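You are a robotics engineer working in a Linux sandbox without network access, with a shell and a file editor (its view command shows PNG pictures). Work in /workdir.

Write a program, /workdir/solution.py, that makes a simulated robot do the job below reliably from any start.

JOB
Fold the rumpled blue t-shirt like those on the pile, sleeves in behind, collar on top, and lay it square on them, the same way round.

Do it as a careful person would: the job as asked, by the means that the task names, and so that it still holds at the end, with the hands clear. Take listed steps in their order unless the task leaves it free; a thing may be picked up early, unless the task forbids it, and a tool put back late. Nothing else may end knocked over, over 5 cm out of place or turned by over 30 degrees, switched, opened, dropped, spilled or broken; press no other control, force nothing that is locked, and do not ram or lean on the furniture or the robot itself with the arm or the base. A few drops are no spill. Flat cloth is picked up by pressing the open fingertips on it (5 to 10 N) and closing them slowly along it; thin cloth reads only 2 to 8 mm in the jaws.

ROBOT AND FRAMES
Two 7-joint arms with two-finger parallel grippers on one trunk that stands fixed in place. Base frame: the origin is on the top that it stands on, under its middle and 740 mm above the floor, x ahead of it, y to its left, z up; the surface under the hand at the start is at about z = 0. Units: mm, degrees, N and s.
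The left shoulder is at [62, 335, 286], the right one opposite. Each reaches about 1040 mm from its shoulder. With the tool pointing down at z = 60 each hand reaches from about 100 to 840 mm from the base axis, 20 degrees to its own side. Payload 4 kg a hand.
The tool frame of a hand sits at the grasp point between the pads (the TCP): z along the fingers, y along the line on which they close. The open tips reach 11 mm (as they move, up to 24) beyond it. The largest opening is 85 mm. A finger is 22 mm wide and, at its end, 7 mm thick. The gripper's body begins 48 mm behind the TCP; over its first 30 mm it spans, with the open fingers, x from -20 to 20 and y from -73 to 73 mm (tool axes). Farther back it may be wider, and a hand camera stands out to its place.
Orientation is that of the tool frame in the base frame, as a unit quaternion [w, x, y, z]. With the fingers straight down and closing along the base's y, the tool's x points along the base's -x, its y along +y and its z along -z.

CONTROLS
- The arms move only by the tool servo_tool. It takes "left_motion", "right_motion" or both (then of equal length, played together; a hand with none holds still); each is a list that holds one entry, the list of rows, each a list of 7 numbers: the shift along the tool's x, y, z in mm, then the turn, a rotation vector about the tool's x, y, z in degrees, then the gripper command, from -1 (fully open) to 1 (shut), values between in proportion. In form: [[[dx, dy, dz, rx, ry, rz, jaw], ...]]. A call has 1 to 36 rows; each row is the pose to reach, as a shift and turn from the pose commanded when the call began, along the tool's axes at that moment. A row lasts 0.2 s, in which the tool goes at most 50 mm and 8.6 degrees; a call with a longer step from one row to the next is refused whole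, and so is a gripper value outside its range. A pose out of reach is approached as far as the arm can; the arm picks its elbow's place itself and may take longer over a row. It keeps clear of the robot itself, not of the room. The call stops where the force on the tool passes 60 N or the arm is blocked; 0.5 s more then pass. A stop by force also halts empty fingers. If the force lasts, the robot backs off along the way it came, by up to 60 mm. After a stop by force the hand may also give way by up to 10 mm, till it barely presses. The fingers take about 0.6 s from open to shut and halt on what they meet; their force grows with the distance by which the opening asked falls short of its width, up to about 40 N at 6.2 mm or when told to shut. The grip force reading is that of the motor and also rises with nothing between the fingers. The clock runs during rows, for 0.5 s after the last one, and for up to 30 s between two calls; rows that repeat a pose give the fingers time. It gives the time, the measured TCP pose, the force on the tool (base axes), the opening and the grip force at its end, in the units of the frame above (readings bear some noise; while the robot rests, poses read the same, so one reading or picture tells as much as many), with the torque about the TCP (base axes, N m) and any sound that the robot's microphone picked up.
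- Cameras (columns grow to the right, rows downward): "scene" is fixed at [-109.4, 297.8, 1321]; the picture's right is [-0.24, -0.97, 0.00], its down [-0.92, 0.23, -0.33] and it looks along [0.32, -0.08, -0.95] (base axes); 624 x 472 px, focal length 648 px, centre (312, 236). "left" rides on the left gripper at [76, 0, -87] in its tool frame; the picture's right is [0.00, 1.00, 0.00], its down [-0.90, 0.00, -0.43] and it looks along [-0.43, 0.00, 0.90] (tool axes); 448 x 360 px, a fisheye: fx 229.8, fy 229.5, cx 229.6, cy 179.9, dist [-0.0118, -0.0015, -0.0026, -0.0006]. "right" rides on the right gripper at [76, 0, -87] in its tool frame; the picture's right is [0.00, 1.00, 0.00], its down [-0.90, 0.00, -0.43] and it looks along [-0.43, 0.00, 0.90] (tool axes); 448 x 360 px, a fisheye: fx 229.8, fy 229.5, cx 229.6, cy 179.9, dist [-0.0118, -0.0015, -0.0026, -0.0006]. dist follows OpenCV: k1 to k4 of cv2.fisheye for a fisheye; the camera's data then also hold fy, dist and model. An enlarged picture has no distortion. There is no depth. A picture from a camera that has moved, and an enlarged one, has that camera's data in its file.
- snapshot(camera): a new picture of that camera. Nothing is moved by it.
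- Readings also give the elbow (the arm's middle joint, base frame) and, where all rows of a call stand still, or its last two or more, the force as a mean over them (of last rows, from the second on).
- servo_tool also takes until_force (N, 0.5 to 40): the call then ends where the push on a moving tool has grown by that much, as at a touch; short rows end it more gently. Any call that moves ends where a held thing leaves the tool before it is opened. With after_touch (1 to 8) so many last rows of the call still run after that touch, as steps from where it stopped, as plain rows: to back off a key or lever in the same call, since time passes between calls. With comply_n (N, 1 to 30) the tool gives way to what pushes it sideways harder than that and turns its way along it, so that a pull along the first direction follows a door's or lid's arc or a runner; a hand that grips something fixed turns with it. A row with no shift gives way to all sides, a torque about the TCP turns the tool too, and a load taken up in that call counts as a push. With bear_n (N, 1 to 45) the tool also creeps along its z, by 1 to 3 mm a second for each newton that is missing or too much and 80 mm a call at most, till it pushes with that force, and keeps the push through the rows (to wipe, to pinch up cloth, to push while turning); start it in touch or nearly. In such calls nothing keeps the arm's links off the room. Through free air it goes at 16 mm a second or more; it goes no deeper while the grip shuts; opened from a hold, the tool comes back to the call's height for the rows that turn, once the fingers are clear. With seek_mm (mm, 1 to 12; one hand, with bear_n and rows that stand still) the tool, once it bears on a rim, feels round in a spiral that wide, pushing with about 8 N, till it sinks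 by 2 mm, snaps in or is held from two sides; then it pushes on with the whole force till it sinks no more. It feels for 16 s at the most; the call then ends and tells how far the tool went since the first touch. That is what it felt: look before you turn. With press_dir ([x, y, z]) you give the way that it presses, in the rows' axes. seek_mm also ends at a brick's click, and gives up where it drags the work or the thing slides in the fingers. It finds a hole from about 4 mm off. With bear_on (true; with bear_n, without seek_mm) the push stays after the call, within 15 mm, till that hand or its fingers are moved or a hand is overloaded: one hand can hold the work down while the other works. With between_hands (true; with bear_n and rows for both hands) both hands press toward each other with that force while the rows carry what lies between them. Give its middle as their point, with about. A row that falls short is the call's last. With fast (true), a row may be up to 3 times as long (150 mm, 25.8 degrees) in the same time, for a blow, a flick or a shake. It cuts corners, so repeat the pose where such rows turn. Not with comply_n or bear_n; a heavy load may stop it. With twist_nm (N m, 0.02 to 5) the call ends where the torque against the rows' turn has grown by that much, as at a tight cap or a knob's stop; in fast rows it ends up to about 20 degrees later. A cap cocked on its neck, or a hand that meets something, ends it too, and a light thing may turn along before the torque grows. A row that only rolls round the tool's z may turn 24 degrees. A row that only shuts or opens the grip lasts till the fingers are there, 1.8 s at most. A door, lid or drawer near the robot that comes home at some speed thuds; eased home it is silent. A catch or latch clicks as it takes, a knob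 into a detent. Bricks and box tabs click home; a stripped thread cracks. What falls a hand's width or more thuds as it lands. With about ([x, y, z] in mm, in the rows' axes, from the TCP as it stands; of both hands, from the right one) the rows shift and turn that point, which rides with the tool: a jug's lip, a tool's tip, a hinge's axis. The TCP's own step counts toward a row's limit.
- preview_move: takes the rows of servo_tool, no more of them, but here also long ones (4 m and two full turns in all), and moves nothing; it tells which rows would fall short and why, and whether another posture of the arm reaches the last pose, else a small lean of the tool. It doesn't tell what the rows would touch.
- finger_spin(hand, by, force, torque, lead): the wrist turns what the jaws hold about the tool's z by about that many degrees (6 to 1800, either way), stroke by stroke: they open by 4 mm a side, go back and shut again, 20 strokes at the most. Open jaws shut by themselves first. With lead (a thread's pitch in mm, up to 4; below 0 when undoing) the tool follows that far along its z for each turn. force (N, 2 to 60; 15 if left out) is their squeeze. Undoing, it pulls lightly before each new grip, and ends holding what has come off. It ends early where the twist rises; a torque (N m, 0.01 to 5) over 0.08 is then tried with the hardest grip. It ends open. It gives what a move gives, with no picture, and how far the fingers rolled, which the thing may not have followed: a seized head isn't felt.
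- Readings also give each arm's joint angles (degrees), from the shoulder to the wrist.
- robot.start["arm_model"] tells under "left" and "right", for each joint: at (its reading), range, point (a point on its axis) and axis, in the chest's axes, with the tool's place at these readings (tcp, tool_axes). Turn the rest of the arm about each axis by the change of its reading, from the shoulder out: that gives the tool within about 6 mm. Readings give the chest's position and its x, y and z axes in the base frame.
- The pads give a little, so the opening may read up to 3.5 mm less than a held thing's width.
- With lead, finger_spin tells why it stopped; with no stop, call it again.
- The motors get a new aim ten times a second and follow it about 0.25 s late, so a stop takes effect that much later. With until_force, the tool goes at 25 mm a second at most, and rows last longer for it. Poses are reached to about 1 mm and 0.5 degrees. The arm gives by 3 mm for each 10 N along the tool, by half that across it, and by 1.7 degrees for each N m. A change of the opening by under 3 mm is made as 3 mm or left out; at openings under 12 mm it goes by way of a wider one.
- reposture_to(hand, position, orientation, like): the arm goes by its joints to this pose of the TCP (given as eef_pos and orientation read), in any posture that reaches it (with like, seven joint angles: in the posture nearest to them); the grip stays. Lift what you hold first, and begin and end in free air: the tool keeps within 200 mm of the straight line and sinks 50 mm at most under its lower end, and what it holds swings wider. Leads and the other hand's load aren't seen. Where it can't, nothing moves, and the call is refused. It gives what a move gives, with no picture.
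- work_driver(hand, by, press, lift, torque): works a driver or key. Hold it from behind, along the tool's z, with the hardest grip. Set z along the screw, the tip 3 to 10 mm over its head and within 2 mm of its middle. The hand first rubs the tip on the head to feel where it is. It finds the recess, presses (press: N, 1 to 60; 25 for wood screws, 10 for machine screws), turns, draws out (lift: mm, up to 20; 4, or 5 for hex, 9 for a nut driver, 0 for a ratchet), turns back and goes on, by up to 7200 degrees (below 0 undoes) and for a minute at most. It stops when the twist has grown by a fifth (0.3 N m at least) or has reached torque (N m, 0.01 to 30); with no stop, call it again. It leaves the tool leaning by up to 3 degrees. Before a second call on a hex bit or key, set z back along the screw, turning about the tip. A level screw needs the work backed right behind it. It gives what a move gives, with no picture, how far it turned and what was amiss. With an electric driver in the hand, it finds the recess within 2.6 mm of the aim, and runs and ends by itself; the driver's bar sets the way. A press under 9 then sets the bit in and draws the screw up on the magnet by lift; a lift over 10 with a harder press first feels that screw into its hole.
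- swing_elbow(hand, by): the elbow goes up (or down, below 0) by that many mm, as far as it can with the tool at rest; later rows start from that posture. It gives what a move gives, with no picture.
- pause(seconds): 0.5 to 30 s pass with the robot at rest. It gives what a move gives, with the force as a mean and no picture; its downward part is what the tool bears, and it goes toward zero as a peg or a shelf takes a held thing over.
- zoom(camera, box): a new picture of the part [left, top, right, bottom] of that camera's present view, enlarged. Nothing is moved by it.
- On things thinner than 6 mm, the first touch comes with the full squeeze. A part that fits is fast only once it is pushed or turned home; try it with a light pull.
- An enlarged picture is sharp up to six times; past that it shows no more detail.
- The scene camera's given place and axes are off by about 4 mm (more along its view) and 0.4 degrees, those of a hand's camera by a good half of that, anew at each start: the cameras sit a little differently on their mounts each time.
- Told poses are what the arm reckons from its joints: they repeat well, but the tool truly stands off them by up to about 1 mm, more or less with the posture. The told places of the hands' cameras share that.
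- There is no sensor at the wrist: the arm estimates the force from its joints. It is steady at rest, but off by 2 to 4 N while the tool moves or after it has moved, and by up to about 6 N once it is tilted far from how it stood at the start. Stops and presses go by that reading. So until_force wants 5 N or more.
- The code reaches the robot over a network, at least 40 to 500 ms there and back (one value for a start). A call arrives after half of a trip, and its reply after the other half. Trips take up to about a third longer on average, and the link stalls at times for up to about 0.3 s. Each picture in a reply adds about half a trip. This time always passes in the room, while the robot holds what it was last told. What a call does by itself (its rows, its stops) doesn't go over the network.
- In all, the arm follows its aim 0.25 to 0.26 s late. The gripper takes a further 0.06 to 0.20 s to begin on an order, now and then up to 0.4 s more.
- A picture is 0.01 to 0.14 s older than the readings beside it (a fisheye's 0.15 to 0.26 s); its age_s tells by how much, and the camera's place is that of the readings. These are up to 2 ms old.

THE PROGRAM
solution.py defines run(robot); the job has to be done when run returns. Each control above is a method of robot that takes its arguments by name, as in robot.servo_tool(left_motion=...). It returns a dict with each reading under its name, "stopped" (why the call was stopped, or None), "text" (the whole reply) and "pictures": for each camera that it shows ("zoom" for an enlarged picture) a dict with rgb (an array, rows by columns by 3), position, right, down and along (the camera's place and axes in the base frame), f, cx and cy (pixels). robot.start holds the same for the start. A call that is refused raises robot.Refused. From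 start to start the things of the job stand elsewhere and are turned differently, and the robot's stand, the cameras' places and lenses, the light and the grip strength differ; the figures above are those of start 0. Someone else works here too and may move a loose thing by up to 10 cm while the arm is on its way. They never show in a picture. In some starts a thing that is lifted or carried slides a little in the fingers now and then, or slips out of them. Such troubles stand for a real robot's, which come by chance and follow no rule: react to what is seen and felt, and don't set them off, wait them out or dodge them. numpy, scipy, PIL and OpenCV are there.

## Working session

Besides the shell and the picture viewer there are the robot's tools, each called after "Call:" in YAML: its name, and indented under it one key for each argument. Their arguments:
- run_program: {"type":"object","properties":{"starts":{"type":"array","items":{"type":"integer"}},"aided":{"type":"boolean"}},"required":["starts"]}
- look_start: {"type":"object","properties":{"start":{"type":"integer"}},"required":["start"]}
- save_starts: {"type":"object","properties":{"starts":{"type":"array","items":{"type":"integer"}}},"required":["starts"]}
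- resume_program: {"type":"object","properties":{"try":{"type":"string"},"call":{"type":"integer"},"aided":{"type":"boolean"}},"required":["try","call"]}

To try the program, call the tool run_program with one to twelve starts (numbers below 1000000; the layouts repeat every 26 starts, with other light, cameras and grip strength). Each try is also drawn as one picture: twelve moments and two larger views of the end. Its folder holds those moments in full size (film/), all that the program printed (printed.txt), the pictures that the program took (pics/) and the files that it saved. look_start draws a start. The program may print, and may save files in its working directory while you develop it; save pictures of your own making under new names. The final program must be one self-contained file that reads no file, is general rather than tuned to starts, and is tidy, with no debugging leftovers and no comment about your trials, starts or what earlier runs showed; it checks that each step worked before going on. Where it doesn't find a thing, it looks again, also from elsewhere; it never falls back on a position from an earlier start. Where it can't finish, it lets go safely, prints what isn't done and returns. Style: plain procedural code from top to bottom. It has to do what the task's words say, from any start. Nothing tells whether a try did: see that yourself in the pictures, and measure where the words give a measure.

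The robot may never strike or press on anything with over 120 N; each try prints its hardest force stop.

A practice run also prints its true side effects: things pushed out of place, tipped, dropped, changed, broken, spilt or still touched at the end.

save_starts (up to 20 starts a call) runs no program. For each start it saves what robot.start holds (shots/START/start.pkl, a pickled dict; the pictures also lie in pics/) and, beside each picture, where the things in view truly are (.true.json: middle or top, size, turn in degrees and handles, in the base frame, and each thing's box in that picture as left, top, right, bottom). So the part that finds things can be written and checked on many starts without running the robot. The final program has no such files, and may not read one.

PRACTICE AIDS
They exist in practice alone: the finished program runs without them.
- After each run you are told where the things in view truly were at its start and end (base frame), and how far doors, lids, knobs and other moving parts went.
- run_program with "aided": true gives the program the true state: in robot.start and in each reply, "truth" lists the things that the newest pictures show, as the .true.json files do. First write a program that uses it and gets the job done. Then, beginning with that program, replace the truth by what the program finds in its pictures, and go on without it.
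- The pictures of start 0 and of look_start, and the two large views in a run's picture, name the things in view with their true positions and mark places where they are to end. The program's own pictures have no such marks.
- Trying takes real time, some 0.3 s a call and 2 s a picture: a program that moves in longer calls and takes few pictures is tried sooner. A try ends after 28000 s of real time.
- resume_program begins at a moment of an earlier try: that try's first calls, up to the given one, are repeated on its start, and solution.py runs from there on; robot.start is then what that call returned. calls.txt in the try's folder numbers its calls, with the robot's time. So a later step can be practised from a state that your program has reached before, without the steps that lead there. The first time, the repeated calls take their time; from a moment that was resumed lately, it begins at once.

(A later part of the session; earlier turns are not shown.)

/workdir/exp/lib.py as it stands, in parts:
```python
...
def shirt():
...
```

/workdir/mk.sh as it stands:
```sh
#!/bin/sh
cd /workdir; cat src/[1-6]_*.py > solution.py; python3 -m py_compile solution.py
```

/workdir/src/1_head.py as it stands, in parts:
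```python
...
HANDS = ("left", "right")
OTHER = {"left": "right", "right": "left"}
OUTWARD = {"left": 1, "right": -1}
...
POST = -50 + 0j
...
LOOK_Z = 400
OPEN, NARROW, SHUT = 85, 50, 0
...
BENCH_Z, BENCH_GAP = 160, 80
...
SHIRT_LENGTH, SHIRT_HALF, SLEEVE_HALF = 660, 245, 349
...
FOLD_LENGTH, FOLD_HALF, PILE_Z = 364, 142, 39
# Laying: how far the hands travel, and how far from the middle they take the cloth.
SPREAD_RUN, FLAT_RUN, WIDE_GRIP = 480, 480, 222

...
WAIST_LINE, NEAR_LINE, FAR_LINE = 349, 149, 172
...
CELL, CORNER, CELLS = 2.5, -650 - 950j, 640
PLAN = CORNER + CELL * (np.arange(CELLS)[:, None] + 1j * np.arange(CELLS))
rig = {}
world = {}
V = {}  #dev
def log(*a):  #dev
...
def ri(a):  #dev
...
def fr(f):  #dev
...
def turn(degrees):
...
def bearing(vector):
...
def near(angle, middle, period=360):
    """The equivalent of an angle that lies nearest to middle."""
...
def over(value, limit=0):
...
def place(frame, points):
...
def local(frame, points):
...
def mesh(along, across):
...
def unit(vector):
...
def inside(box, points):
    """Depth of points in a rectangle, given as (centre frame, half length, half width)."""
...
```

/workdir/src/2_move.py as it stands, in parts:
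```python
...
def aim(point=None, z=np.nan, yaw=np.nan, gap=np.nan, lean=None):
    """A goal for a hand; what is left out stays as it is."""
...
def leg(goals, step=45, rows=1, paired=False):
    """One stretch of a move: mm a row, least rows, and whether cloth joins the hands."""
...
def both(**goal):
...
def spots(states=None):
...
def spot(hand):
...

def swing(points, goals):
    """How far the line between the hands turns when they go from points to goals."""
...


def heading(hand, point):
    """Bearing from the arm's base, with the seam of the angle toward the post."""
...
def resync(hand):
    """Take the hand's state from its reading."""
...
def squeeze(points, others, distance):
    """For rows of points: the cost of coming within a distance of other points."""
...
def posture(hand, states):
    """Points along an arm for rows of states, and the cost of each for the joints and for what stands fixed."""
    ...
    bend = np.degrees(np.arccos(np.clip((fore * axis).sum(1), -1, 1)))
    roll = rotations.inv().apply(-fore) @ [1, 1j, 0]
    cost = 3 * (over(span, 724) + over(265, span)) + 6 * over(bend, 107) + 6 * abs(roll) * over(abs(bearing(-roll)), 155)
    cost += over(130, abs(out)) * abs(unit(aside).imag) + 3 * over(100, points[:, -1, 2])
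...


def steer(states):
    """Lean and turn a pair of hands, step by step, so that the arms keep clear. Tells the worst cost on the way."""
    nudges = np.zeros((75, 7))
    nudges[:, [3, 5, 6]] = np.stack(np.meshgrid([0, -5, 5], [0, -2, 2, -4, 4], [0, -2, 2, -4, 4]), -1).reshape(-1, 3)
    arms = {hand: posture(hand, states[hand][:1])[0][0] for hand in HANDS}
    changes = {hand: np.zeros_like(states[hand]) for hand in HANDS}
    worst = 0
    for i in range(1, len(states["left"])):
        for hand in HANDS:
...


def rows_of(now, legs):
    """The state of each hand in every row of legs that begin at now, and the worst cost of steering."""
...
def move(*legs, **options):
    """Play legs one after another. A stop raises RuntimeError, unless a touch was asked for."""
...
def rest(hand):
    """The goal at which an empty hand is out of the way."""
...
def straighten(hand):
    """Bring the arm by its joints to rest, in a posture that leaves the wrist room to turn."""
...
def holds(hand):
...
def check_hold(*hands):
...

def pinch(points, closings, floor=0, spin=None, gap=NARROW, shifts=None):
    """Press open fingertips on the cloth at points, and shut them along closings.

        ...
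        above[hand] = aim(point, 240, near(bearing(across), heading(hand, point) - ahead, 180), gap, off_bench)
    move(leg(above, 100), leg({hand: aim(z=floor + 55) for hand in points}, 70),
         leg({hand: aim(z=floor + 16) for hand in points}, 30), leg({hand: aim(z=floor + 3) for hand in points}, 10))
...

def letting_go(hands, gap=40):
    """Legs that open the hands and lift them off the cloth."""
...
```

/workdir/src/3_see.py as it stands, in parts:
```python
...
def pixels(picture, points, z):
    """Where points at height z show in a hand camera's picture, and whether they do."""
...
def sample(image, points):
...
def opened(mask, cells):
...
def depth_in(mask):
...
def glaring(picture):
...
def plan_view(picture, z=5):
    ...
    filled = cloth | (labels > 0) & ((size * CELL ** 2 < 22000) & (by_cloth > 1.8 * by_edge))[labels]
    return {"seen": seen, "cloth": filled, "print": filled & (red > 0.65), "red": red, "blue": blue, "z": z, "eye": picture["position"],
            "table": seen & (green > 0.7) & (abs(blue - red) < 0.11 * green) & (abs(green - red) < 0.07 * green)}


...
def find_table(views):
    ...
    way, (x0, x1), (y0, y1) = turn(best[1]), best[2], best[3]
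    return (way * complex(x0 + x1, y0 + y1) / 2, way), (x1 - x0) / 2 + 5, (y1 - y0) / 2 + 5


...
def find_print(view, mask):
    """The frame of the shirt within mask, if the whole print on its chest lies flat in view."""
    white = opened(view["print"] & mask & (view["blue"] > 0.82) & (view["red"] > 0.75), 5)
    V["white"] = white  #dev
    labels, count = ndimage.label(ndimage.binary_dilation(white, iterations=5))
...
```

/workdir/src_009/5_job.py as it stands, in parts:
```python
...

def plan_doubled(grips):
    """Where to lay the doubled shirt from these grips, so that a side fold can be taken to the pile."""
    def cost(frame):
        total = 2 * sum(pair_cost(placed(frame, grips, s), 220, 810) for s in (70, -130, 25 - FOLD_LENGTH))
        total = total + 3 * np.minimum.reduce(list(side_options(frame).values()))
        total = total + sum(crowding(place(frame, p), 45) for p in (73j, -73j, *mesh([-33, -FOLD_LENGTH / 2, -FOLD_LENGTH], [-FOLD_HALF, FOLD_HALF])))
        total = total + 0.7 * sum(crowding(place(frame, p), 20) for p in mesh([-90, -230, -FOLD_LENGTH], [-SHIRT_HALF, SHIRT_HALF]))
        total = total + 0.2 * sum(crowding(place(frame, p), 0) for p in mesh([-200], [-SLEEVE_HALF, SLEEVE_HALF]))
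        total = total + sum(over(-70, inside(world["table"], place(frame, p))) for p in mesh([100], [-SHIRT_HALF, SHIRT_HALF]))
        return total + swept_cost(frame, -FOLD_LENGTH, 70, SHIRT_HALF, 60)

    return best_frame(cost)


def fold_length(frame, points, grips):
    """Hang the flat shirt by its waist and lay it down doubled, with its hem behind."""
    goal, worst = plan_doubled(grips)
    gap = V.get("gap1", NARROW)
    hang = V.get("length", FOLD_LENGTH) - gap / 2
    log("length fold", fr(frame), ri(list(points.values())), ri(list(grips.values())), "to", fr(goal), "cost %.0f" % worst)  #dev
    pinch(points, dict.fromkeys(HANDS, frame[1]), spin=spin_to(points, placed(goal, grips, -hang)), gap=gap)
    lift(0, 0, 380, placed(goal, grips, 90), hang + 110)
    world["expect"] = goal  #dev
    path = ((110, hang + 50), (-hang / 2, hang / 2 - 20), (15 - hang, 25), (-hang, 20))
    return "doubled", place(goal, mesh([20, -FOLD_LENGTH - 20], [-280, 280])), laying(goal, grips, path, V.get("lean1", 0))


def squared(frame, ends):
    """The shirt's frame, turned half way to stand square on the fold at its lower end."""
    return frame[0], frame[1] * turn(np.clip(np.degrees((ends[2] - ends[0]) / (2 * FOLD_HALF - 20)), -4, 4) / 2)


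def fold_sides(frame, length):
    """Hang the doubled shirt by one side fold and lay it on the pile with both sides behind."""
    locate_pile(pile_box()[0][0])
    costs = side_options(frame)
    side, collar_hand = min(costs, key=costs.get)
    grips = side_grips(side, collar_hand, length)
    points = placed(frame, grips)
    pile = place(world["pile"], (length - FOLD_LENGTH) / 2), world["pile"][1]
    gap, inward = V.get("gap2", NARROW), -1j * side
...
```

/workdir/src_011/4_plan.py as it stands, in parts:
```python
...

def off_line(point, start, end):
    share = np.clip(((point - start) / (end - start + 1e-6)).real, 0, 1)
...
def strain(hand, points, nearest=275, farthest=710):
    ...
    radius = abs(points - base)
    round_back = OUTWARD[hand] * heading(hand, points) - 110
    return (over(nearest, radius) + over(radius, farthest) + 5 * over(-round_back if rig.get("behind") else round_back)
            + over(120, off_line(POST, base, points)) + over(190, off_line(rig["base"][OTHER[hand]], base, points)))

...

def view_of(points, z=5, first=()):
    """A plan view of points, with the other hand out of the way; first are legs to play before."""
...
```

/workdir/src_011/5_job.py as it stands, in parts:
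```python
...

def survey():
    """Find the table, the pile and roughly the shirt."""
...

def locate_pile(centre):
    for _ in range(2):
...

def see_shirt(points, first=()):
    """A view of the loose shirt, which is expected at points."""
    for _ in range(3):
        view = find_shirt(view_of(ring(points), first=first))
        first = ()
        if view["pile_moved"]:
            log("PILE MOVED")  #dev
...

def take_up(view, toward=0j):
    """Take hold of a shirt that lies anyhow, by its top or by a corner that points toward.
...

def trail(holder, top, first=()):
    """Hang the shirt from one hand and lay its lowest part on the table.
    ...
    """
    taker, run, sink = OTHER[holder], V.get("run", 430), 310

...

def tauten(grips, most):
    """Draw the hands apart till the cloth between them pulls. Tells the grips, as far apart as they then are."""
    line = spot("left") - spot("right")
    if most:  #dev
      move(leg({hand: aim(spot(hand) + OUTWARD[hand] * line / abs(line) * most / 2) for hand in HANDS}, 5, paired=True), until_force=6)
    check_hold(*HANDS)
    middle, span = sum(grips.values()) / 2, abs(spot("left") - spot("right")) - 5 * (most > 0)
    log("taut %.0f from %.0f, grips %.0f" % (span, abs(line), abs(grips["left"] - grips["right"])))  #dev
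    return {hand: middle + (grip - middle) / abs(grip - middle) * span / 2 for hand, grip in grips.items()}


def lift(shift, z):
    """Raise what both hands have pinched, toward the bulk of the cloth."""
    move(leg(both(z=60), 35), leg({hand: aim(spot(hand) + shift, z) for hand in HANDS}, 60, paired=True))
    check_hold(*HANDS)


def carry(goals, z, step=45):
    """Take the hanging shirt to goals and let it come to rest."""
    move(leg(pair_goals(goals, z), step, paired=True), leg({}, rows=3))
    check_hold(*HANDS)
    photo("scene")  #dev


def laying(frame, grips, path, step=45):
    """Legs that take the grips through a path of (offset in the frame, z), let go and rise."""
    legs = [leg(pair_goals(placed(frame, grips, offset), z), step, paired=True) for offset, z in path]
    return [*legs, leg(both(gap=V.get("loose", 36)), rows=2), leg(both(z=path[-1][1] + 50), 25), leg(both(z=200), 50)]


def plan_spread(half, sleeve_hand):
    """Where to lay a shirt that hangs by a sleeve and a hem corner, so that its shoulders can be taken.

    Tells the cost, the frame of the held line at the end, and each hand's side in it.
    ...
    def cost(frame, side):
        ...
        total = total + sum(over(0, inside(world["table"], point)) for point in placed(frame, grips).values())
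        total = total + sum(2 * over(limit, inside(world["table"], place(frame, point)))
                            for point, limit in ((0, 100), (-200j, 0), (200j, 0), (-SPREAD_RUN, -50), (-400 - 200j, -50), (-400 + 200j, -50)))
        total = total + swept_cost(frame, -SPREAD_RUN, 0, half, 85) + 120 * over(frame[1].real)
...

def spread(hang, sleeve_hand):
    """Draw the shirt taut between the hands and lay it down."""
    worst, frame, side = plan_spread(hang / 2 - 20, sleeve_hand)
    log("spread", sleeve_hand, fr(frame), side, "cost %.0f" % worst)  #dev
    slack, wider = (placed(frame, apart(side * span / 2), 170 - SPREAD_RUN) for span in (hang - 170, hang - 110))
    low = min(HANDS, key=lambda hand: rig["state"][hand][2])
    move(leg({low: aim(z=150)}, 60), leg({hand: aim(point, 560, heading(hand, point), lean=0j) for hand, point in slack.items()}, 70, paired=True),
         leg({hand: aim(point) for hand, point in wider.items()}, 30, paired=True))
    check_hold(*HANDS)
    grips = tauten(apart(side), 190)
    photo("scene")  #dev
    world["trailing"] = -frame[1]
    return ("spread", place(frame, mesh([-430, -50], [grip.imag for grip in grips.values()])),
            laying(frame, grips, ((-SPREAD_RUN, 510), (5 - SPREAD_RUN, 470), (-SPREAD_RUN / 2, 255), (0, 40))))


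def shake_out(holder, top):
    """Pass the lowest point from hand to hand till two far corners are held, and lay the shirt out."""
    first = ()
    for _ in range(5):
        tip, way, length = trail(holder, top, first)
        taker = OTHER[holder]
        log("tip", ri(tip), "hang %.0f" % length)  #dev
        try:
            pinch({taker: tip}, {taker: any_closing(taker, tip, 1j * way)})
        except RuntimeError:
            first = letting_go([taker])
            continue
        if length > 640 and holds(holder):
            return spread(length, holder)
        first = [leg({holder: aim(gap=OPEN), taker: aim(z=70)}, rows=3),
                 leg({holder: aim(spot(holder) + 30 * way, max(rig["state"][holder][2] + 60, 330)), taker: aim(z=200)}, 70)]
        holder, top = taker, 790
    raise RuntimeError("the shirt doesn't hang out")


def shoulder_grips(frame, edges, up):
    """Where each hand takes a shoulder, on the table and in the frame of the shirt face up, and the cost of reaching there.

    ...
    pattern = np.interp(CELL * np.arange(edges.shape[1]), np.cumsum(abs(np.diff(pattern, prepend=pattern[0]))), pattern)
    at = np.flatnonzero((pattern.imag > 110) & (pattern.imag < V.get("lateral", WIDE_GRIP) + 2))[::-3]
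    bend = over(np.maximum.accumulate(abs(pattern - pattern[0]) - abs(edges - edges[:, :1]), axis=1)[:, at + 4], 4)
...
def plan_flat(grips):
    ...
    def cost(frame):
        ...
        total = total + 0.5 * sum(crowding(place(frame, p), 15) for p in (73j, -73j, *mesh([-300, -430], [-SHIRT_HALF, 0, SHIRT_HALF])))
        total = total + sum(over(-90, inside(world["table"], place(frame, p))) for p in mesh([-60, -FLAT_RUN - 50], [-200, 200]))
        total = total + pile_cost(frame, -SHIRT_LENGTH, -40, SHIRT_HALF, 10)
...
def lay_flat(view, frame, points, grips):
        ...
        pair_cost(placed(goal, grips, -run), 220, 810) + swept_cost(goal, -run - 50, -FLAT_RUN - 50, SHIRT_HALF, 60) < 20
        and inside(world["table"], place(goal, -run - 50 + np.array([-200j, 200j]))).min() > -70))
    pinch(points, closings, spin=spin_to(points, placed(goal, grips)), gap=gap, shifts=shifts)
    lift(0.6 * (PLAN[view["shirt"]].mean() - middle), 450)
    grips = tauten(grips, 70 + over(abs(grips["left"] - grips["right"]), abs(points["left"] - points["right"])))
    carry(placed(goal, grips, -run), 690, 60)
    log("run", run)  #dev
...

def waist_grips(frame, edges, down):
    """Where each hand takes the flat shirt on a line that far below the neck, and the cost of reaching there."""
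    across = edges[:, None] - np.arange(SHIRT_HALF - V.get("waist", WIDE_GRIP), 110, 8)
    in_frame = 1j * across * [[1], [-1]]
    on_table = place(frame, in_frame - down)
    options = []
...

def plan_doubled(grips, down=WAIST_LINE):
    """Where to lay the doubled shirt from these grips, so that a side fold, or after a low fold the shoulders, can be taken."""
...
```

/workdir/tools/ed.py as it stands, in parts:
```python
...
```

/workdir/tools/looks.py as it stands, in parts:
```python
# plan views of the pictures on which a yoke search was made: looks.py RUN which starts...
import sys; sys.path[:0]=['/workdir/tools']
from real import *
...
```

```bash
cd /workdir; cat > /tmp/p2.py <<'EOF'
import sys; sys.path[:0]=['/workdir/tools']
from ed import *
sub(M,"roll = rotations.inv().apply(-fore) @ [1, 1j, 0]","roll = rotations.inv().apply(fore) @ [1, 1j, 0]")
sub(M,"abs(bearing(-roll))","abs(bearing(roll))")
sub(M,'''    nudges = np.zeros((75, 7))
''','''    (left, left_cost), (right, right_cost) = (posture(hand, states[hand]) for hand in HANDS)
    if (left_cost + right_cost + squeeze(left, right[:, None], 130)).max() < 2 and all(abs(way[0, 5:]).max() < 3 for way in states.values()):
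        return 0
    nudges = np.zeros((75, 7))
''')
sub(M,'''    arms = {hand: posture(hand, states[hand][:1])[0][0] for hand in HANDS}
    changes = {hand: np.zeros_like(states[hand]) for hand in HANDS}
    worst = 0
    for i in range(1, len(states["left"])):''','''    arms, changes, worst = {"left": left[0], "right": right[0]}, {hand: np.zeros_like(states[hand]) for hand in HANDS}, 0
    for i in range(1, len(left)):''')
cut(M,"def pinch(points","    move(leg(above, 100)",'''def wrist_turn(hand, point, closing, spin):
    """The yaw, from the arm's heading, at which a hand closes along a line and has room for a spin."""
    return near(bearing(1j * closing) - heading(hand, point), -np.clip(spin / 2, -75, 75), 180)


def spin_to(points, goals):
    """How far each wrist turns when a pair of hands goes from points to goals."""
    return {hand: swing(points, goals) - bearing(goals[hand] - base) + bearing(points[hand] - base) for hand, base in rig["base"].items()}


def pinch(points, closings, floor=0, goals=None, gap=NARROW, shifts=None):
    """Press open fingertips on the cloth at points, and shut them along closings.

    A pair of hands is turned so that it can go on to goals. Near the bench a hand leans away from it.
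    """
    above = {}
    for hand, point in points.items():
        yaw = heading(hand, point) + wrist_turn(hand, point, closings[hand], spin_to(points, goals)[hand] if goals else 0)
        lean = np.clip(0.45 * (inside(world["bench"], point) + 135), 0, 24) * (world["bench"][0][1] / turn(yaw)).real * turn(yaw)
        above[hand] = aim(point, 240, yaw, gap, lean)
''')
cut(M,"def letting_go(hands",None,'''def pair_leg(points, z, step=45):
    """A leg for two hands that cloth joins; they stay above the pile."""
    lowest = {hand: (PILE_Z + 10) * (inside(pile_box(), points[hand]) > -25) for hand in HANDS}
    return leg({hand: aim(points[hand], max(z, lowest[hand])) for hand in HANDS}, step, paired=True)


def spanned(points, span):
    """Two points, moved along their line till they are span apart."""
    middle = sum(points.values()) / 2
    return {hand: middle + unit(point - middle) * span / 2 for hand, point in points.items()}


def gates(points):
    """The places that a pair of hands passes on its way to points, if those are beside the robot or behind it."""
    middle, span = sum(points.values()) / 2, abs(points["left"] - points["right"])
    if abs(middle.imag) > 420:
        passes = [(440 - 380j, 45)] * int(middle.real < 330)
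    else:
        passes = [(190 - 110j, 20), (-170 - 170j, -5)] * int(middle.real < 0)
    lines = [centre + span / 2 * turn(way) * np.array([1, -1]) for centre, way in passes]
    return [dict(zip(HANDS, line if middle.imag < 0 else line.conj()[::-1])) for line in lines]


def come_back():
    """Take the hands back through the gates that they have passed."""
    passed = [gate for gate in rig["gates"][::-1] if sum(gate.values()).real > sum(spots().values()).real - 200]
    if passed:
        z = max(rig["state"]["left"][2], 400)
        move(pair_leg(spots(), z - 100, 60), *[pair_leg(gate, z, 60) for gate in passed])
    rig["gates"] = []


def let_go(hands, gap=36):
    """Open the hands and draw them out of the cloth."""
    move(leg({hand: aim(gap=gap) for hand in hands}, rows=2))
    draw_out(hands)


def draw_out(hands):
    tips = {hand: rig["state"][hand][:3] - rig["sent"][hand][1].apply([0, 0, 55]) for hand in hands}
    move(leg({hand: aim(complex(*tip[:2]), tip[2]) for hand, tip in tips.items()}, 25),
         leg({hand: aim(z=max(tip[2], 200)) for hand, tip in tips.items()}, 50, paired=len(hands) > 1))

''')

sub(SEE,'''"z": z, "eye": picture["position"],
''','''"z": z, "eye": picture["position"],
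            "tan": seen & (red > 1.2 * blue) & (red > 0.55),
''')
sub(SEE,'''    return (way * complex(x0 + x1, y0 + y1) / 2, way), (x1 - x0) / 2 + 5, (y1 - y0) / 2 + 5
''','''    halves = (x1 - x0) / 2 + 5, (y1 - y0) / 2 + 5
    return (way * complex(x0 + x1, y0 + y1) / 2, way * (1 if halves[0] > halves[1] else 1j)), max(halves), min(halves)


def find_bench(views):
    """The bench with the tan top that stands against a long edge of the table, as a box that points away from it."""
    votes = sum(np.where(view["tan"], 1, -1) * view["seen"] for view in views)
    (centre, way), length, half = world["table"]
    along, beyond = np.arange(-length - 200, length + 200, 10), half + np.arange(-60, 170, 10)
    bench, most = ((centre + 5000j * way, 1j * way), 400, 400), 6
    for frame in ((centre, way), (centre, -way)):
        band = np.sign(sample(votes, place(frame, along[:, None] + 1j * beyond)))
        score = np.where((band[:, 10:] > 0).mean(1) > 0.15, 1, np.where(band[:, 10:].any(1), -1, 0.01))
        sums = np.r_[0, np.cumsum(score)]
        last = np.argmax(sums - np.minimum.accumulate(sums))
        first = np.argmin(sums[:last + 1])
        if sums[last] - sums[first] > most:
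            share = (band[first:last] > 0).sum(0)
            edge, ends = beyond[np.argmax(share > share.max() / 2)] - 5, along[[first, last - 1]]
            bench = (place(frame, ends.mean() + 1j * (edge + 400)), 1j * frame[1]), 400, np.ptp(ends) / 2 + 100
            most = sums[last] - sums[first]
    return bench
''')
sub(SEE,'''    white = opened(view["print"] & mask & (view["blue"] > 0.82) & (view["red"] > 0.75), 5)
''','''    printed = view["print"] & mask
    if printed.sum() < 300:
        return None
    level = (np.median(view["blue"][mask & view["cloth"]]) + np.percentile(view["blue"][printed], 90)) / 2
    white = opened(printed & (view["blue"] > level), 5)
''')

sub(P,'''def off_line(point''','''def overhang(points, most):
    """Cost of cloth that reaches more than most past the table's edge, or touches the bench."""
    return over(-most, inside(world["table"], points)) + 2 * over(inside(world["bench"], points), -20)


def off_line(point''')
sub(P,'''    round_back = OUTWARD[hand] * heading(hand, points) - 110
    return (over(nearest, radius) + over(radius, farthest) + 5 * over(-round_back if rig.get("behind") else round_back)
            + over(120, off_line(POST, base, points)) + over(190, off_line(rig["base"][OTHER[hand]], base, points)))''',
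'''    return (over(nearest, radius) + over(radius, farthest) + 5 * over(OUTWARD[hand] * heading(hand, points), 175)
            + over(130, off_line(POST, base, points)) + over(190, off_line(rig["base"][OTHER[hand]], base, points))
            + 2 * over(inside(world["bench"], points), -BENCH_GAP))''')
cut(P,"def view_of(points",None,'''def view_of(points, z=5):
    """A plan view of points, with the other hand out of the way."""
    hand, goal = look(points, z)
    move(leg({hand: goal, OTHER[hand]: rest(OTHER[hand])}, 100), leg({}, rows=1))
    return plan_view(photo(hand), z)


''')

cut(J,"def survey():","def locate_pile",'''def glance(stands):
    """Pictures from hands at (degrees outward, radius, yaw outward)."""
    move(leg({hand: aim(rig["base"][hand] + radius * turn(out * OUTWARD[hand]), LOOK_Z, yaw * OUTWARD[hand], OPEN, 0j)
              for hand, (out, radius, yaw) in stands.items()}, 100), leg({}, rows=2))
    return [photo(hand) for hand in stands]


def survey():
    """Find the table, the bench beside it, the pile and roughly the shirt."""
    for hand in HANDS:
        straighten(hand)
    pictures = []
    for out, radius in ((30, 380), (-15, 380), (75, 380), (160, 330)):
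        if "pile" in world:
            break
        pictures += glance(dict.fromkeys(HANDS, (out, radius, out)))
        if out < 75:
            continue
        for hand in HANDS:
            if out < 90 and rig["dazzled"][OTHER[hand]] and not rig["dazzled"][hand]:
                pictures += glance({hand: (-65, 560, 0)})
        clear = [picture for picture in pictures if not glaring(picture)]
        views = [plan_view(picture, 0) for picture in (clear if len(clear) > 3 else pictures)]
        world["table"] = find_table(views)
        world["on_table"] = inside(world["table"], PLAN) > 0
        world["bench"] = find_bench([plan_view(picture, BENCH_Z) for picture in clear or pictures])
        log("table", fr(world["table"][0]), ri(world["table"][1:]), "bench", fr(world["bench"][0]), ri(world["bench"][1:]))  #dev
        cloth = np.any([view["cloth"] for view in views], axis=0) & world["on_table"]
        printed = np.any([opened(view["print"], 3) for view in views], axis=0) & world["on_table"]
        for centre in patches(printed) + (patches(opened(cloth, 21)) if out > 90 else []):
            if "pile" not in world:
                locate_pile(centre)
    if "pile" not in world:
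        raise RuntimeError("I can't find the pile")
    loose = opened(cloth & (inside(pile_box(), PLAN) < -40), 21)
    if not loose.any():
        raise RuntimeError("I can't find the shirt")
    return PLAN[loose]


''')
sub(J,'''def see_shirt(points, first=()):''','''def see_shirt(points):''')
sub(J,'''view_of(ring(points), first=first))
        first = ()
''','''view_of(ring(points)))
''')
cut(J,"def take_up(view","def trail(",'''def take_heap(view):
    """Take a heap by its top. Tells the hand."""
    eye = complex(*view["eye"][:2])
    centre = eye + 0.9 * (PLAN[view["shirt"]].mean() - eye)
    hand = min(HANDS, key=lambda h: strain(h, centre, 190) + 15 * (h == world["sleeve_hand"]))
    log("heap", hand, ri(centre))  #dev
    move(leg({hand: aim(centre, 240, heading(hand, centre), OPEN, 0j), OTHER[hand]: rest(OTHER[hand])}, 100),
         leg({hand: aim(z=130)}, 60), leg({hand: aim(z=72)}, 25), leg({hand: aim(gap=20)}, rows=2), leg({hand: aim(gap=SHUT)}))
    check_hold(hand)
    return hand


def take_corner(view, target=None, wished=None):
    """Pinch a corner of a shirt that lies anyhow, if it can be near target and with the wished hand. Tells the hand."""
    centre, cloth = PLAN[view["shirt"]].mean(), view["shirt"] | ~view["known"]
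    depth = depth_in(cloth)
    rim = PLAN[view["shirt"] & (depth > 12) & (depth < 16)]
    cost = 3 * crowding(rim, 25) + 500 * sample(ndimage.uniform_filter(cloth.astype(np.float32), 45), rim)
    cost += -0.3 * abs(rim - centre) if target is None else 1.5 * abs(rim - target)
    cost += sum(3 * over(60, abs(rim - point)) for point in world["tried"][-3:])
    costs = {hand: cost + 2 * strain(hand, rim, 250, 750) + 150 * (hand == OTHER.get(wished)) for hand in HANDS}
    hand = min(HANDS, key=lambda h: costs[h].min())
    point = rim[np.argmin(costs[hand])]
    world["tried"].append(point)
    log("corner", hand, ri(point), target is not None and ri(target), wished)  #dev
    move(leg({OTHER[hand]: rest(OTHER[hand])}, 100))
    pinch({hand: point}, {hand: any_closing(hand, point, 1j * (point - centre))})
    return hand


''')
cut(J,"def swing(points, goals)","def plan_spread(",'''def tauten(grips, most):
    """Draw the hands apart till the cloth between them pulls. Tells the grips, as far apart as they then are."""
    span = abs(spot("left") - spot("right"))
    move(pair_leg(spanned(spots(), span + most), rig["state"]["left"][2], 5), until_force=6)
    check_hold(*HANDS)
    log("taut %.0f from %.0f, grips %.0f" % (abs(spot("left") - spot("right")) - 5, span, abs(grips["left"] - grips["right"])))  #dev
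    return spanned(grips, abs(spot("left") - spot("right")) - 5)


def lift(shift, z):
    """Raise what both hands have pinched, toward the bulk of the cloth."""
    move(leg(both(z=60), 35), pair_leg({hand: spot(hand) + shift for hand in HANDS}, z, 60))
    check_hold(*HANDS)


def carry(*legs):
    """Move the hanging shirt and let it come to rest."""
    move(*legs, leg({}, rows=3))
    check_hold(*HANDS)
    photo("scene")  #dev


def laying(frame, grips, path):
    """Legs that take the grips through a path of (offset in the frame, z)."""
    return [pair_leg(placed(frame, grips, offset), z) for offset, z in path]


def lay(legs):
    move(*legs, leg(both(gap=36), rows=2))
    draw_out(HANDS)


''')
sub(J,'''        total = total + sum(2 * over(limit, inside(world["table"], place(frame, point)))
                            for point, limit in ((0, 100), (-200j, 0), (200j, 0), (-SPREAD_RUN, -50), (-400 - 200j, -50), (-400 + 200j, -50)))''',
'''        total = total + sum(2 * overhang(place(frame, point), most)
                            for point, most in ((0, -100), (-200j, 0), (200j, 0), (-SPREAD_RUN, 50), (-400 - 200j, 50), (-400 + 200j, 50)))''')
cut(J,"def spread(hang","def shoulder_grips",'''def spread(hang, sleeve_hand):
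    """Draw the shirt taut between the hands and lay it down. Tells the stage and where it lies."""
    worst, frame, side = plan_spread(hang / 2 - 20, sleeve_hand)
    log("spread", sleeve_hand, fr(frame), side, "cost %.0f" % worst)  #dev
    slack, wider = (placed(frame, apart(side * span / 2), 170 - SPREAD_RUN) for span in (hang - 170, hang - 110))
    low = min(HANDS, key=lambda hand: rig["state"][hand][2])
    move(leg({low: aim(z=150)}, 60), leg({hand: aim(point, 560, heading(hand, point)) for hand, point in slack.items()}, 70, paired=True),
         pair_leg(wider, 560, 30))
    check_hold(*HANDS)
    grips = tauten(apart(side), 190)
    photo("scene")  #dev
    lay(laying(frame, grips, ((-SPREAD_RUN, 510), (5 - SPREAD_RUN, 470), (-SPREAD_RUN / 2, 255), (0, 40))))
    world["sleeve_end"] = place(frame, grips[sleeve_hand]), sleeve_hand
    return "spread", place(frame, mesh([-430, -50], [grip.imag for grip in grips.values()]))


def shake_out(holder, top, sleeve_hand):
    """Pass the lowest point from hand to hand till a sleeve and the far corner of the hem are held, and lay the shirt out."""
    first = ()
    for _ in range(6):
        tip, way, length = trail(holder, top, first)
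        taker = OTHER[holder]
        log("tip", ri(tip), "hang %.0f" % length)  #dev
        try:
            pinch({taker: tip}, {taker: any_closing(taker, tip, 1j * way)})
        except RuntimeError:
            let_go([taker])
            first = ()
            continue
        if length > 640 and holds(holder) and world.pop("passed", False):
            return spread(length, sleeve_hand)
        first = [leg({holder: aim(gap=OPEN), taker: aim(z=70)}, rows=3),
                 leg({holder: aim(spot(holder) + 30 * way, max(rig["state"][holder][2] + 60, 330)), taker: aim(z=200)}, 70)]
        holder, top, world["passed"] = taker, 790, True
    raise RuntimeError("the shirt doesn't hang out")


''')
sub(J,'''    first = ()
    for _ in range(6):''','''    first, passed = (), False
    for _ in range(6):''')
sub(J,'world.pop("passed", False)','passed')
sub(J,'holder, top, world["passed"] =','holder, top, passed =')
sub(J,'V.get("lateral", WIDE_GRIP)','WIDE_GRIP')
sub(J,'V.get("run", 430)','430')
sub(J,'V.get("waist", WIDE_GRIP)','WIDE_GRIP')
sub(J,'''sum(over(-90, inside(world["table"], place(frame, p))) for p in mesh([-60, -FLAT_RUN - 50], [-200, 200]))''','''sum(overhang(place(frame, p), 90) for p in mesh([-60, -FLAT_RUN - 50], [-SHIRT_HALF, SHIRT_HALF]))''')
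sub(J,'''and inside(world["table"], place(goal, -run - 50 + np.array([-200j, 200j]))).min() > -70))''','''and not overhang(place(goal, mesh([-run - 50], [-200, 200])), 70).any()))''')
sub(J,"pinch(points, closings, spin=spin_to(points, placed(goal, grips)), gap=gap, shifts=shifts)","pinch(points, closings, goals=placed(goal, grips), gap=gap, shifts=shifts)")
cut(J,"    carry(placed(goal, grips, -run), 690, 60)","def waist_grips",'''    carry(pair_leg(placed(goal, grips, -run), 690, 60))
    log("run", run)  #dev
    lay(laying(goal, grips, ((-run, 40 + 0.85 * run), (-run / 2, 40 + 0.42 * run), (0, 35))))
    world["laid"] = goal
    return "flat", place(goal, mesh([10, -450], [-250, 250]))


def side_grips(side, collar_hand, length=FOLD_LENGTH):
    """The two places on a side fold by which the doubled shirt is carried; the one at the collar takes the hem too."""
    hem = 2 * length - SHIRT_LENGTH + 6
    return {collar_hand: 1j * side * NEAR_LINE - max(hem, 55) - V.get("hemgrip", 25), OTHER[collar_hand]: 1j * side * NEAR_LINE + 22 - length}


def to_pile(pile, grips):
    """The legs that carry the doubled shirt over the pile, and those that lay its far side outward and its front back over that.

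    A hand that can't reach the far edge waits above while the cloth rolls out to it.
    """
    inward, span = -1j * np.sign(grips["left"].imag), abs(grips["left"] - grips["right"])
    width, sleeve = NEAR_LINE + V.get("far", FAR_LINE), SLEEVE_HALF - V.get("far", FAR_LINE)
    ways = np.arange(width + 1)
    reach = {hand: ways[abs(place(pile, grips[hand] + ways * inward) - rig["base"][hand]) < 1040].max(initial=0) for hand in HANDS}
    short = max(min(reach.values()), width - sleeve)

    def at(way, z, step=35):
        return pair_leg(spanned({hand: place(pile, grips[hand] + min(way, reach[hand]) * inward) for hand in HANDS}, span), PILE_Z + z, step)

    path = [(way, 2 * width - 27 - way) for way in sorted({width - sleeve, short, width})] + [(short, short - 27)] * int(short < width)
    return ([pair_leg(gate, width + sleeve + 30) for gate in gates(placed(pile, grips, NEAR_LINE * inward))] + [at(width - sleeve, width + sleeve + 25, 40)],
            [at(*point) for point in path + [(NARROW / 2 + 15, 40), (NARROW / 2, 25)]])


def weigh_side(side, collar_hand):
    """The cost of laying the shirt on the pile by that side fold and with that hand at the collar."""
    grips = side_grips(side, collar_hand)
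    legs, ends = sum(to_pile(world["pile"], grips), []), placed(world["pile"], grips)
    now = {hand: np.nan_to_num(goal) for hand, goal in legs[0][0].items()}
    for hand, point in spots(now).items():
        now[hand][3] = heading(hand, point) + wrist_turn(hand, point, 1j * (spots(now)["left"] - spots(now)["right"]), spin_to(spots(now), ends)[hand])
    paths, worst = rows_of(now, legs[1:])
    reach = sum(over(abs(ends[hand] - rig["base"][hand]), 800) + 0.5 * np.hypot(*paths[hand][-1, 5:]) for hand in HANDS)
    return worst + reach + clash(spots(now)) + 0.1 * sum(over(abs(point - rig["base"][hand]), 600) for hand, point in ends.items())


def side_options(frame):
    """For each side fold and each hand at the collar: the cost of carrying from frame to the pile."""
    costs = {}
    for option, cost in world["sides"].items():
        start, end = placed(frame, side_grips(*option)), placed(world["pile"], side_grips(*option))
        for hand, spin in spin_to(start, end).items():
            cost = cost + over(abs(wrist_turn(hand, start[hand], 1j * frame[1], spin) + spin), 150)
        costs[option] = cost + pair_cost(start, 290, 700) + 0.3 * over(abs(swing(start, end)), 90)
    return costs


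''')
sub(J,'''def waist_grips(frame, edges, down):
    """Where each hand takes the flat shirt on a line that far below the neck, and the cost of reaching there."""''','''def waist_grips(frame, edges):
    """Where each hand takes the flat shirt on the line of the fold, and the cost of reaching there."""''')
sub(J,"place(frame, in_frame - down)","place(frame, in_frame - WAIST_LINE)")
cut(J,"def plan_doubled(",None,'''def plan_doubled(grips):
    """Where to lay the doubled shirt from these grips, so that a side fold can be taken."""
    def cost(frame):
        total = 2 * sum(pair_cost(placed(frame, grips, s), 220, 810) for s in (70, -130, 25 - WAIST_LINE))
        total = total + 3 * np.minimum.reduce(list(side_options(frame).values()))
        total = total + sum(crowding(place(frame, p), 45) for p in mesh([-33, -FOLD_LENGTH / 2, -FOLD_LENGTH], [-FOLD_HALF, FOLD_HALF]))
        total = total + sum(crowding(place(frame, p), 25) for p in (73j, -73j)) + 2 * pile_cost(frame, -FOLD_LENGTH, -20, SHIRT_HALF, 20)
        total = total + 0.7 * sum(crowding(place(frame, p), 20) for p in mesh([-90, -230, -FOLD_LENGTH], [-SHIRT_HALF, SHIRT_HALF]))
        total = total + 0.2 * sum(crowding(place(frame, p), 0) for p in mesh([-200], [-SLEEVE_HALF, SLEEVE_HALF]))
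        total = total + sum(overhang(place(frame, p), 70) for p in mesh([100], [-SHIRT_HALF, SHIRT_HALF]))
        return total + swept_cost(frame, -FOLD_LENGTH, 70, SHIRT_HALF, 60)

    return best_frame(cost)


def fold_length(frame, points, grips):
    """Hang the flat shirt by its waist and lay it down doubled, with its hem behind."""
    goal, worst = plan_doubled(grips)
    hang = WAIST_LINE - NARROW / 2
    log("length fold", fr(frame), ri(list(points.values())), ri(list(grips.values())), "to", fr(goal), "cost %.0f" % worst)  #dev
    pinch(points, dict.fromkeys(HANDS, frame[1]), goals=placed(goal, grips, -hang))
    lift(0, hang + 70)
    grips = tauten(grips, 40)
    carry(pair_leg(placed(goal, grips, 100), hang + 100, 55))
    lay(laying(goal, grips, ((110, hang + 60), (-hang / 2, hang / 2 - 15), (15 - hang, 25), (-hang, 20))))
    world["laid"] = goal
    return "doubled", place(goal, mesh([20, -FOLD_LENGTH - 20], [-280, 280]))


def fold_sides(frame, length):
    """Hang the doubled shirt by one side fold and lay it on the pile with both sides behind."""
    locate_pile(pile_box()[0][0])
    costs = side_options(frame)
    side, collar_hand = min(costs, key=costs.get)
    grips = side_grips(side, collar_hand, length)
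    pile = place(world["pile"], (length - FOLD_LENGTH) / 2 + V.get("along", 3)), world["pile"][1]
    log("side fold", fr(frame), side, collar_hand, "cost %.0f" % min(costs.values()), ri(list(placed(frame, grips).values())), "to", fr(pile), ri(list(placed(pile, grips).values())))  #dev
    pinch(placed(frame, grips), dict.fromkeys(HANDS, 1j * frame[1]), goals=placed(pile, grips))
    lift(-200j * side * frame[1], NEAR_LINE + SLEEVE_HALF + 40)
    grips = tauten(grips, 24)
    rig["gates"] = gates(placed(pile, grips, -1j * side * NEAR_LINE))
    there, down = to_pile(pile, grips)
    carry(*there)
    lay(down)
    come_back()
    return "piled", place(pile, mesh([0, -FOLD_LENGTH], [-FOLD_HALF, FOLD_HALF]))


def put_down():
    """Lower whatever is held to a free part of the table and let go. Tells where."""
    free = PLAN[::8, ::8].ravel()
    centre = free[np.argmin(crowding(free, 260) + sum(strain(hand, free, 300, 650) for hand in HANDS))]
    for attempt in range(4):
        try:
            if attempt or max(inside(world["bench"], point) for point in spots().values()) > -BENCH_GAP:
                move(leg({hand: aim(spot(hand) + 40 * unit(centre - spot(hand)), rig["state"][hand][2] + 40) for hand in HANDS}, 20))
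            come_back()
            for hand in sorted(HANDS, key=lambda hand: (holds(hand), rig["state"][hand][2])):
                if holds(hand) and not holds(OTHER[hand]):
                    move(leg({hand: aim(z=max(rig["state"][hand][2], 700))}))
                    move(leg({OTHER[hand]: rest(OTHER[hand])}, 80), leg({hand: aim(centre, 760, heading(hand, centre), lean=0j)}, 60),
                         leg({}, rows=3), leg({hand: aim(z=120)}, 60))
                let_go([hand], NARROW)
            break
        except RuntimeError as trouble:
            print("Stopped while putting the shirt down:", trouble)
    return centre + mesh([-250, 250], [-250, 250])


def start_over(stage, view, frame):
    """Take the shirt up where the shaking has the best chance, and shake it out."""
    cap("again")  #dev
    points = PLAN[view["shirt"]]
    if world.pop("heap", False) and len(points) * CELL ** 2 < 95000 and abs(points - points.mean()).max() < 230:
        holder = take_heap(view)
        return shake_out(holder, 520, OTHER[holder])
    if frame:
        holder = take_corner(view, place(frame, top_edge(300 * world["sleeve_side"])), world["sleeve_hand"])
    elif stage == "spread":
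        holder = take_corner(view, world["sleeve_end"][0], OTHER[world["sleeve_end"][1]])
        return shake_out(holder, 790, world["sleeve_end"][1])
    else:
        holder = take_corner(view)
    return shake_out(holder, 790, holder)


def next_step(stage, view):
    """Do what the shirt's look calls for. Tells the new stage, and where the shirt then lies."""
    yoke, edges = find_yoke(view)
    chest, laid = find_print(view, view["shirt"]), world.pop("laid", None)
    if laid: log("expected", stage, fr(laid), *[f and (ri(local(laid, f[0])), round(bearing(f[1] / laid[1]))) for f in (yoke, chest)])  #dev
    up = yoke and face_up(view, yoke)
    if chest and yoke and abs(chest[0] - yoke[0]) < 15:
        chest = (chest[0] + yoke[0]) / 2, unit(chest[1] + yoke[1])
    if stage == "doubled" and (chest or up):
        frame = chest or yoke
        length, skew = cross_fold(view, frame) or (FOLD_LENGTH, 0)
        sides = side_edges(view, frame, 300)
        log("lengths %.0f skew %.1f" % (length, skew), ri(sides))  #dev
        if abs(length - FOLD_LENGTH) < V.get("tol", 14) and abs(skew) < V.get("skew", 4) and sides.min() > V.get("side2", 200):
            return fold_sides((frame[0], frame[1] * turn(skew / 2)), length)
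    if stage == "flat" and chest:
        sides = side_edges(view, chest, WAIST_LINE)
        points, grips, cost = waist_grips(chest, sides)
        log("waist", ri(sides), "cost %.0f" % cost)  #dev
        if sides.min() > V.get("side1", 175) and cost < 80:
            cap("l1")  #dev
            return fold_length(chest, points, grips)
    if yoke and stage != "doubled":
        points, grips, cost = shoulder_grips(yoke, edges, up)
        awkward = world["flat"][np.sign(grips["left"].imag)] > min(world["flat"].values()) + 400
        if stage == "spread":
            held = np.sign(local(yoke, world["sleeve_end"][0]).imag) * (1 if up else -1)
            world["sleeve_side"] = -held if awkward else held
        log("shoulders cost %.0f" % cost, "awkward" * int(awkward), world["sleeve_side"])  #dev
        if cost < 90 and not awkward:
            cap("flat")  #dev
            return lay_flat(view, yoke, points, grips)
    if yoke and not chest and not up:
        world["face_down"] = True
    return start_over(stage, view, chest or laid)


def take_off_pile():
    """Take the shirt that lies on the pile by a place in easy reach. Tells the hand."""
    points = place(world["pile"], mesh(np.arange(-60, -330, -20), np.arange(-100, 101, 20)))
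    costs = {hand: strain(hand, points) + 0.1 * abs(points - place(world["pile"], -70 + 100j * world["sleeve_side"]))
             + 30 * (hand != world["sleeve_hand"]) for hand in HANDS}
    hand = min(HANDS, key=lambda h: costs[h].min())
    point = points[np.argmin(costs[hand])]
    log("off pile", hand, ri(point))  #dev
    move(leg({OTHER[hand]: rest(OTHER[hand])}, 100))
    pinch({hand: point}, {hand: any_closing(hand, point, world["pile"][1])}, PILE_Z + 12)
    move(leg({hand: aim(z=790)}, 50))
    return hand


def lies_square(points):
    """Whether the folded shirt lies square on the pile, with nothing sticking out."""
    points = ring(points, 40)
    view = view_of(points, PILE_Z + 15)
    photo("scene")  #dev
    chest = find_print(view, inside(pile_box(), PLAN) > -40)
    log("final", chest and (ri(local(world["pile"], chest[0])), round(bearing(chest[1] / world["pile"][1]), 1)))  #dev
    hand = min(HANDS, key=lambda h: abs(spot(h) - complex(*view["eye"][:2])))  #dev
    stand, out = spot(hand), turn(rig["state"][hand][3])  #dev
    for shift in (0, 70j + 40, -70j + 40):  #dev
        if shift: move(leg({hand: aim(stand + shift * out)}), leg({}, rows=2))  #dev
        c, r, _ = pixels(photo(hand), points, PILE_Z + 15)  #dev
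        rig["robot"].zoom(camera=hand, box=[max(0, int(c.min())), max(0, int(r.min())), min(447, int(c.max())), min(359, int(r.max()))])  #dev
        rig["n"] += 1; log(" ", rig["n"], "zoom", hand)  #dev
    return bool(chest) and abs(chest[0] - world["pile"][0]) < 22 and abs(bearing(chest[1] / world["pile"][1])) < 5


def cap(name):  #dev
    if time.time() - rig["t0"] > V.get("cap_" + name, 1e9): raise TimeoutError("CAP")  #dev


def weigh_hands():
    """Which hand had better hold which side in each step, with the pile where it is."""
    world["sleeve_hand"] = min(HANDS, key=lambda hand: plan_spread(350, hand)[0] + 60 * (hand == "right"))
    sides = {(side, hand): weigh_side(side, hand) for side in (1, -1) for hand in HANDS}
    world["sides"] = {option: cost - min(sides.values()) for option, cost in sides.items()}
    world["doubled"] = {side: plan_doubled(apart(side * WIDE_GRIP))[1] for side in (1, -1)}
    world["flat"] = {side: plan_flat(apart(side * 205, -80))[1] for side in (1, -1)}
    log("weighed", world["sleeve_hand"], *[{k: int(v) for k, v in d.items()} for d in (sides, world["doubled"], world["flat"])])  #dev


def job():
    stage, points = "rumpled", survey()
    weigh_hands()
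    for _ in range(30):
        try:
            if stage == "piled":
                if lies_square(points):
                    return
                cap("redo")  #dev
                holder = take_off_pile()
                stage, points = shake_out(holder, 790, holder)
            view = see_shirt(points)
            photo("scene")  #dev
            if not view["shirt"].any():
                print("Not done: I can't find the shirt.")
                return
            for hand in HANDS:
                if abs(rig["reading"][hand + "_joint angles"][2]) > 20:
                    straighten(hand)
            stage, points = next_step(stage, view)
        except RuntimeError as trouble:
            log("TROUBLE", trouble)  #dev
            stage, points = "rumpled", put_down()


def run(robot):
    rig.update(robot=robot, reading=robot.start, state={}, sent={}, base={}, gates=[], dazzled=dict.fromkeys(HANDS, False))
    rig.update(t0=time.time(), n=0); world.clear(); variants(robot)  #dev
    world.update(heap=True, tried=[], sleeve_side=1)
    for hand in HANDS:
        base = np.add(robot.start["arm_model"][hand]["point"][0], robot.start["chest position"])
        rig["base"][hand], rig["state"][hand] = complex(*base[:2]), aim(yaw=0, gap=OPEN)
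        resync(hand)
    try:
        job()
    except Exception:  #dev
        log(traceback.format_exc()); print("EXC", traceback.format_exc()[-100:])  #dev
''')
sub(J,'''    if yoke and not chest and not up:
        world["face_down"] = True
''','')
EOF
python3 /tmp/p2.py && ./mk.sh && cat > tools/surv.py <<'EOF'
# table and bench from recorded surveys -> tools/found.json
import sys; sys.path[:0]=['/workdir/tools']
from looks import *
ims=[];lab=[];F={}
for r,i in [('011',i) for i in (1,6,7,8,12,13,20,18,16,2,10,17)]+[('010',i) for i in (0,9,14,5,15,23,21,24)]+[('012',3),('009',4),('009',11),('009',25)]:
    setup(i); true=S.world['table']; S.world.pop('on_table'); ps=[load(s[0]) for s in snaps(f'/workdir/runs/{r}_start{i}') if s[1]!='scene'][:6+3*(i==18)]
    if len(ps)<6: continue
    clear=[p for p in ps if not S.glaring(p)]
    S.world['table']=S.find_table([S.plan_view(p,0) for p in (clear if len(clear)>3 else ps)]); S.world['on_table']=S.inside(S.world['table'],S.PLAN)>0
    vs=[S.plan_view(p,160) for p in clear]; b=S.find_bench(vs); t=S.world['table']
    n=b[0][1]; c=(b[0][0]-true[0][0])/n
    print(i,S.fr(t[0]),t[1:],'edge',round(c.real-400),'ends',round(c.imag-b[2]),round(c.imag+b[2]),'normal',round(S.bearing(n)))
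    F[i]=[round(S.bearing(n))]
    im=np.ascontiguousarray(np.max([planrgb(p,160)*S.pixels(p,S.PLAN,160)[2][...,None] for p in clear],0))
    for bx,col in((t,(0,255,0)),(b,(0,0,255))): line(im,S.place(bx[0],np.array([1+1j,1-1j,-1-1j,-1+1j]).real*bx[1]+1j*np.array([1,-1,-1,1])*bx[2]),col,True)
    ims.append(im[::-1,::-1].copy()); lab.append(i)
mont(ims,6,'/workdir/view/a.png',0.5,lab)
EOF
python3 tools/surv.py
```

```text
1 [304,-156]@135.0 (np.float64(600.0), np.float64(350.0)) edge 368 ends -59 801 normal 45
6 [233,-163]@135.0 (np.float64(595.0), np.float64(345.0)) edge 368 ends -45 795 normal 45
7 [304,-148]@135.0 (np.float64(605.0), np.float64(345.0)) edge 368 ends -45 805 normal 45
8 [301,-162]@136.5 (np.float64(595.0), np.float64(345.0)) edge 379 ends -58 772 normal 46
12 [348,-192]@136.5 (np.float64(680.0), np.float64(355.0)) edge 374 ends -62 778 normal 46
13 [262,-113]@135.0 (np.float64(600.0), np.float64(350.0)) edge 366 ends -47 853 normal 45
20 [238,-164]@136.5 (np.float64(600.0), np.float64(350.0)) edge 395 ends -50 780 normal 46
18 [290,269]@135.0 (np.float64(910.0), np.float64(640.0)) edge 4307 ends -703 97 normal -135
16 [301,-152]@135.0 (np.float64(605.0), np.float64(350.0)) edge 368 ends -45 805 normal 45
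2 [270,-175]@90.0 (np.float64(600.0), np.float64(375.0)) edge 362 ends 143 763 normal 180
10 [270,-175]@90.0 (np.float64(600.0), np.float64(375.0)) edge 350 ends 295 765 normal 180
17 [270,-185]@90.0 (np.float64(600.0), np.float64(375.0)) edge 358 ends 291 771 normal 180
0 [117,-32]@45.0 (np.float64(625.0), np.float64(350.0)) edge 362 ends -41 659 normal -45
9 [60,-18]@45.0 (np.float64(605.0), np.float64(350.0)) edge 368 ends -43 907 normal -45
14 [60,-25]@45.0 (np.float64(610.0), np.float64(355.0)) edge 374 ends -39 701 normal -45
5 [205,-220]@90.0 (np.float64(605.0), np.float64(350.0)) edge 372 ends -59 771 normal 0
15 [250,-220]@90.0 (np.float64(605.0), np.float64(355.0)) edge 370 ends -51 779 normal 0
23 [205,-220]@90.0 (np.float64(605.0), np.float64(350.0)) edge 370 ends -43 767 normal 0
21 [-64,64]@135.0 (np.float64(775.0), np.float64(345.0)) edge 364 ends -1229 771 normal -135
24 [-81,74]@135.0 (np.float64(795.0), np.float64(350.0)) edge 364 ends -1273 767 normal -135
3 [61,-23]@46.5 (np.float64(600.0), np.float64(345.0)) edge 363 ends -49 721 normal -44
4 [270,-175]@90.0 (np.float64(600.0), np.float64(375.0)) edge 362 ends 291 771 normal 180
11 [272,-131]@135.0 (np.float64(580.0), np.float64(345.0)) edge 358 ends -61 829 normal 45
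25 [297,-148]@135.0 (np.float64(600.0), np.float64(350.0)) edge 358 ends -49 801 normal 45
```

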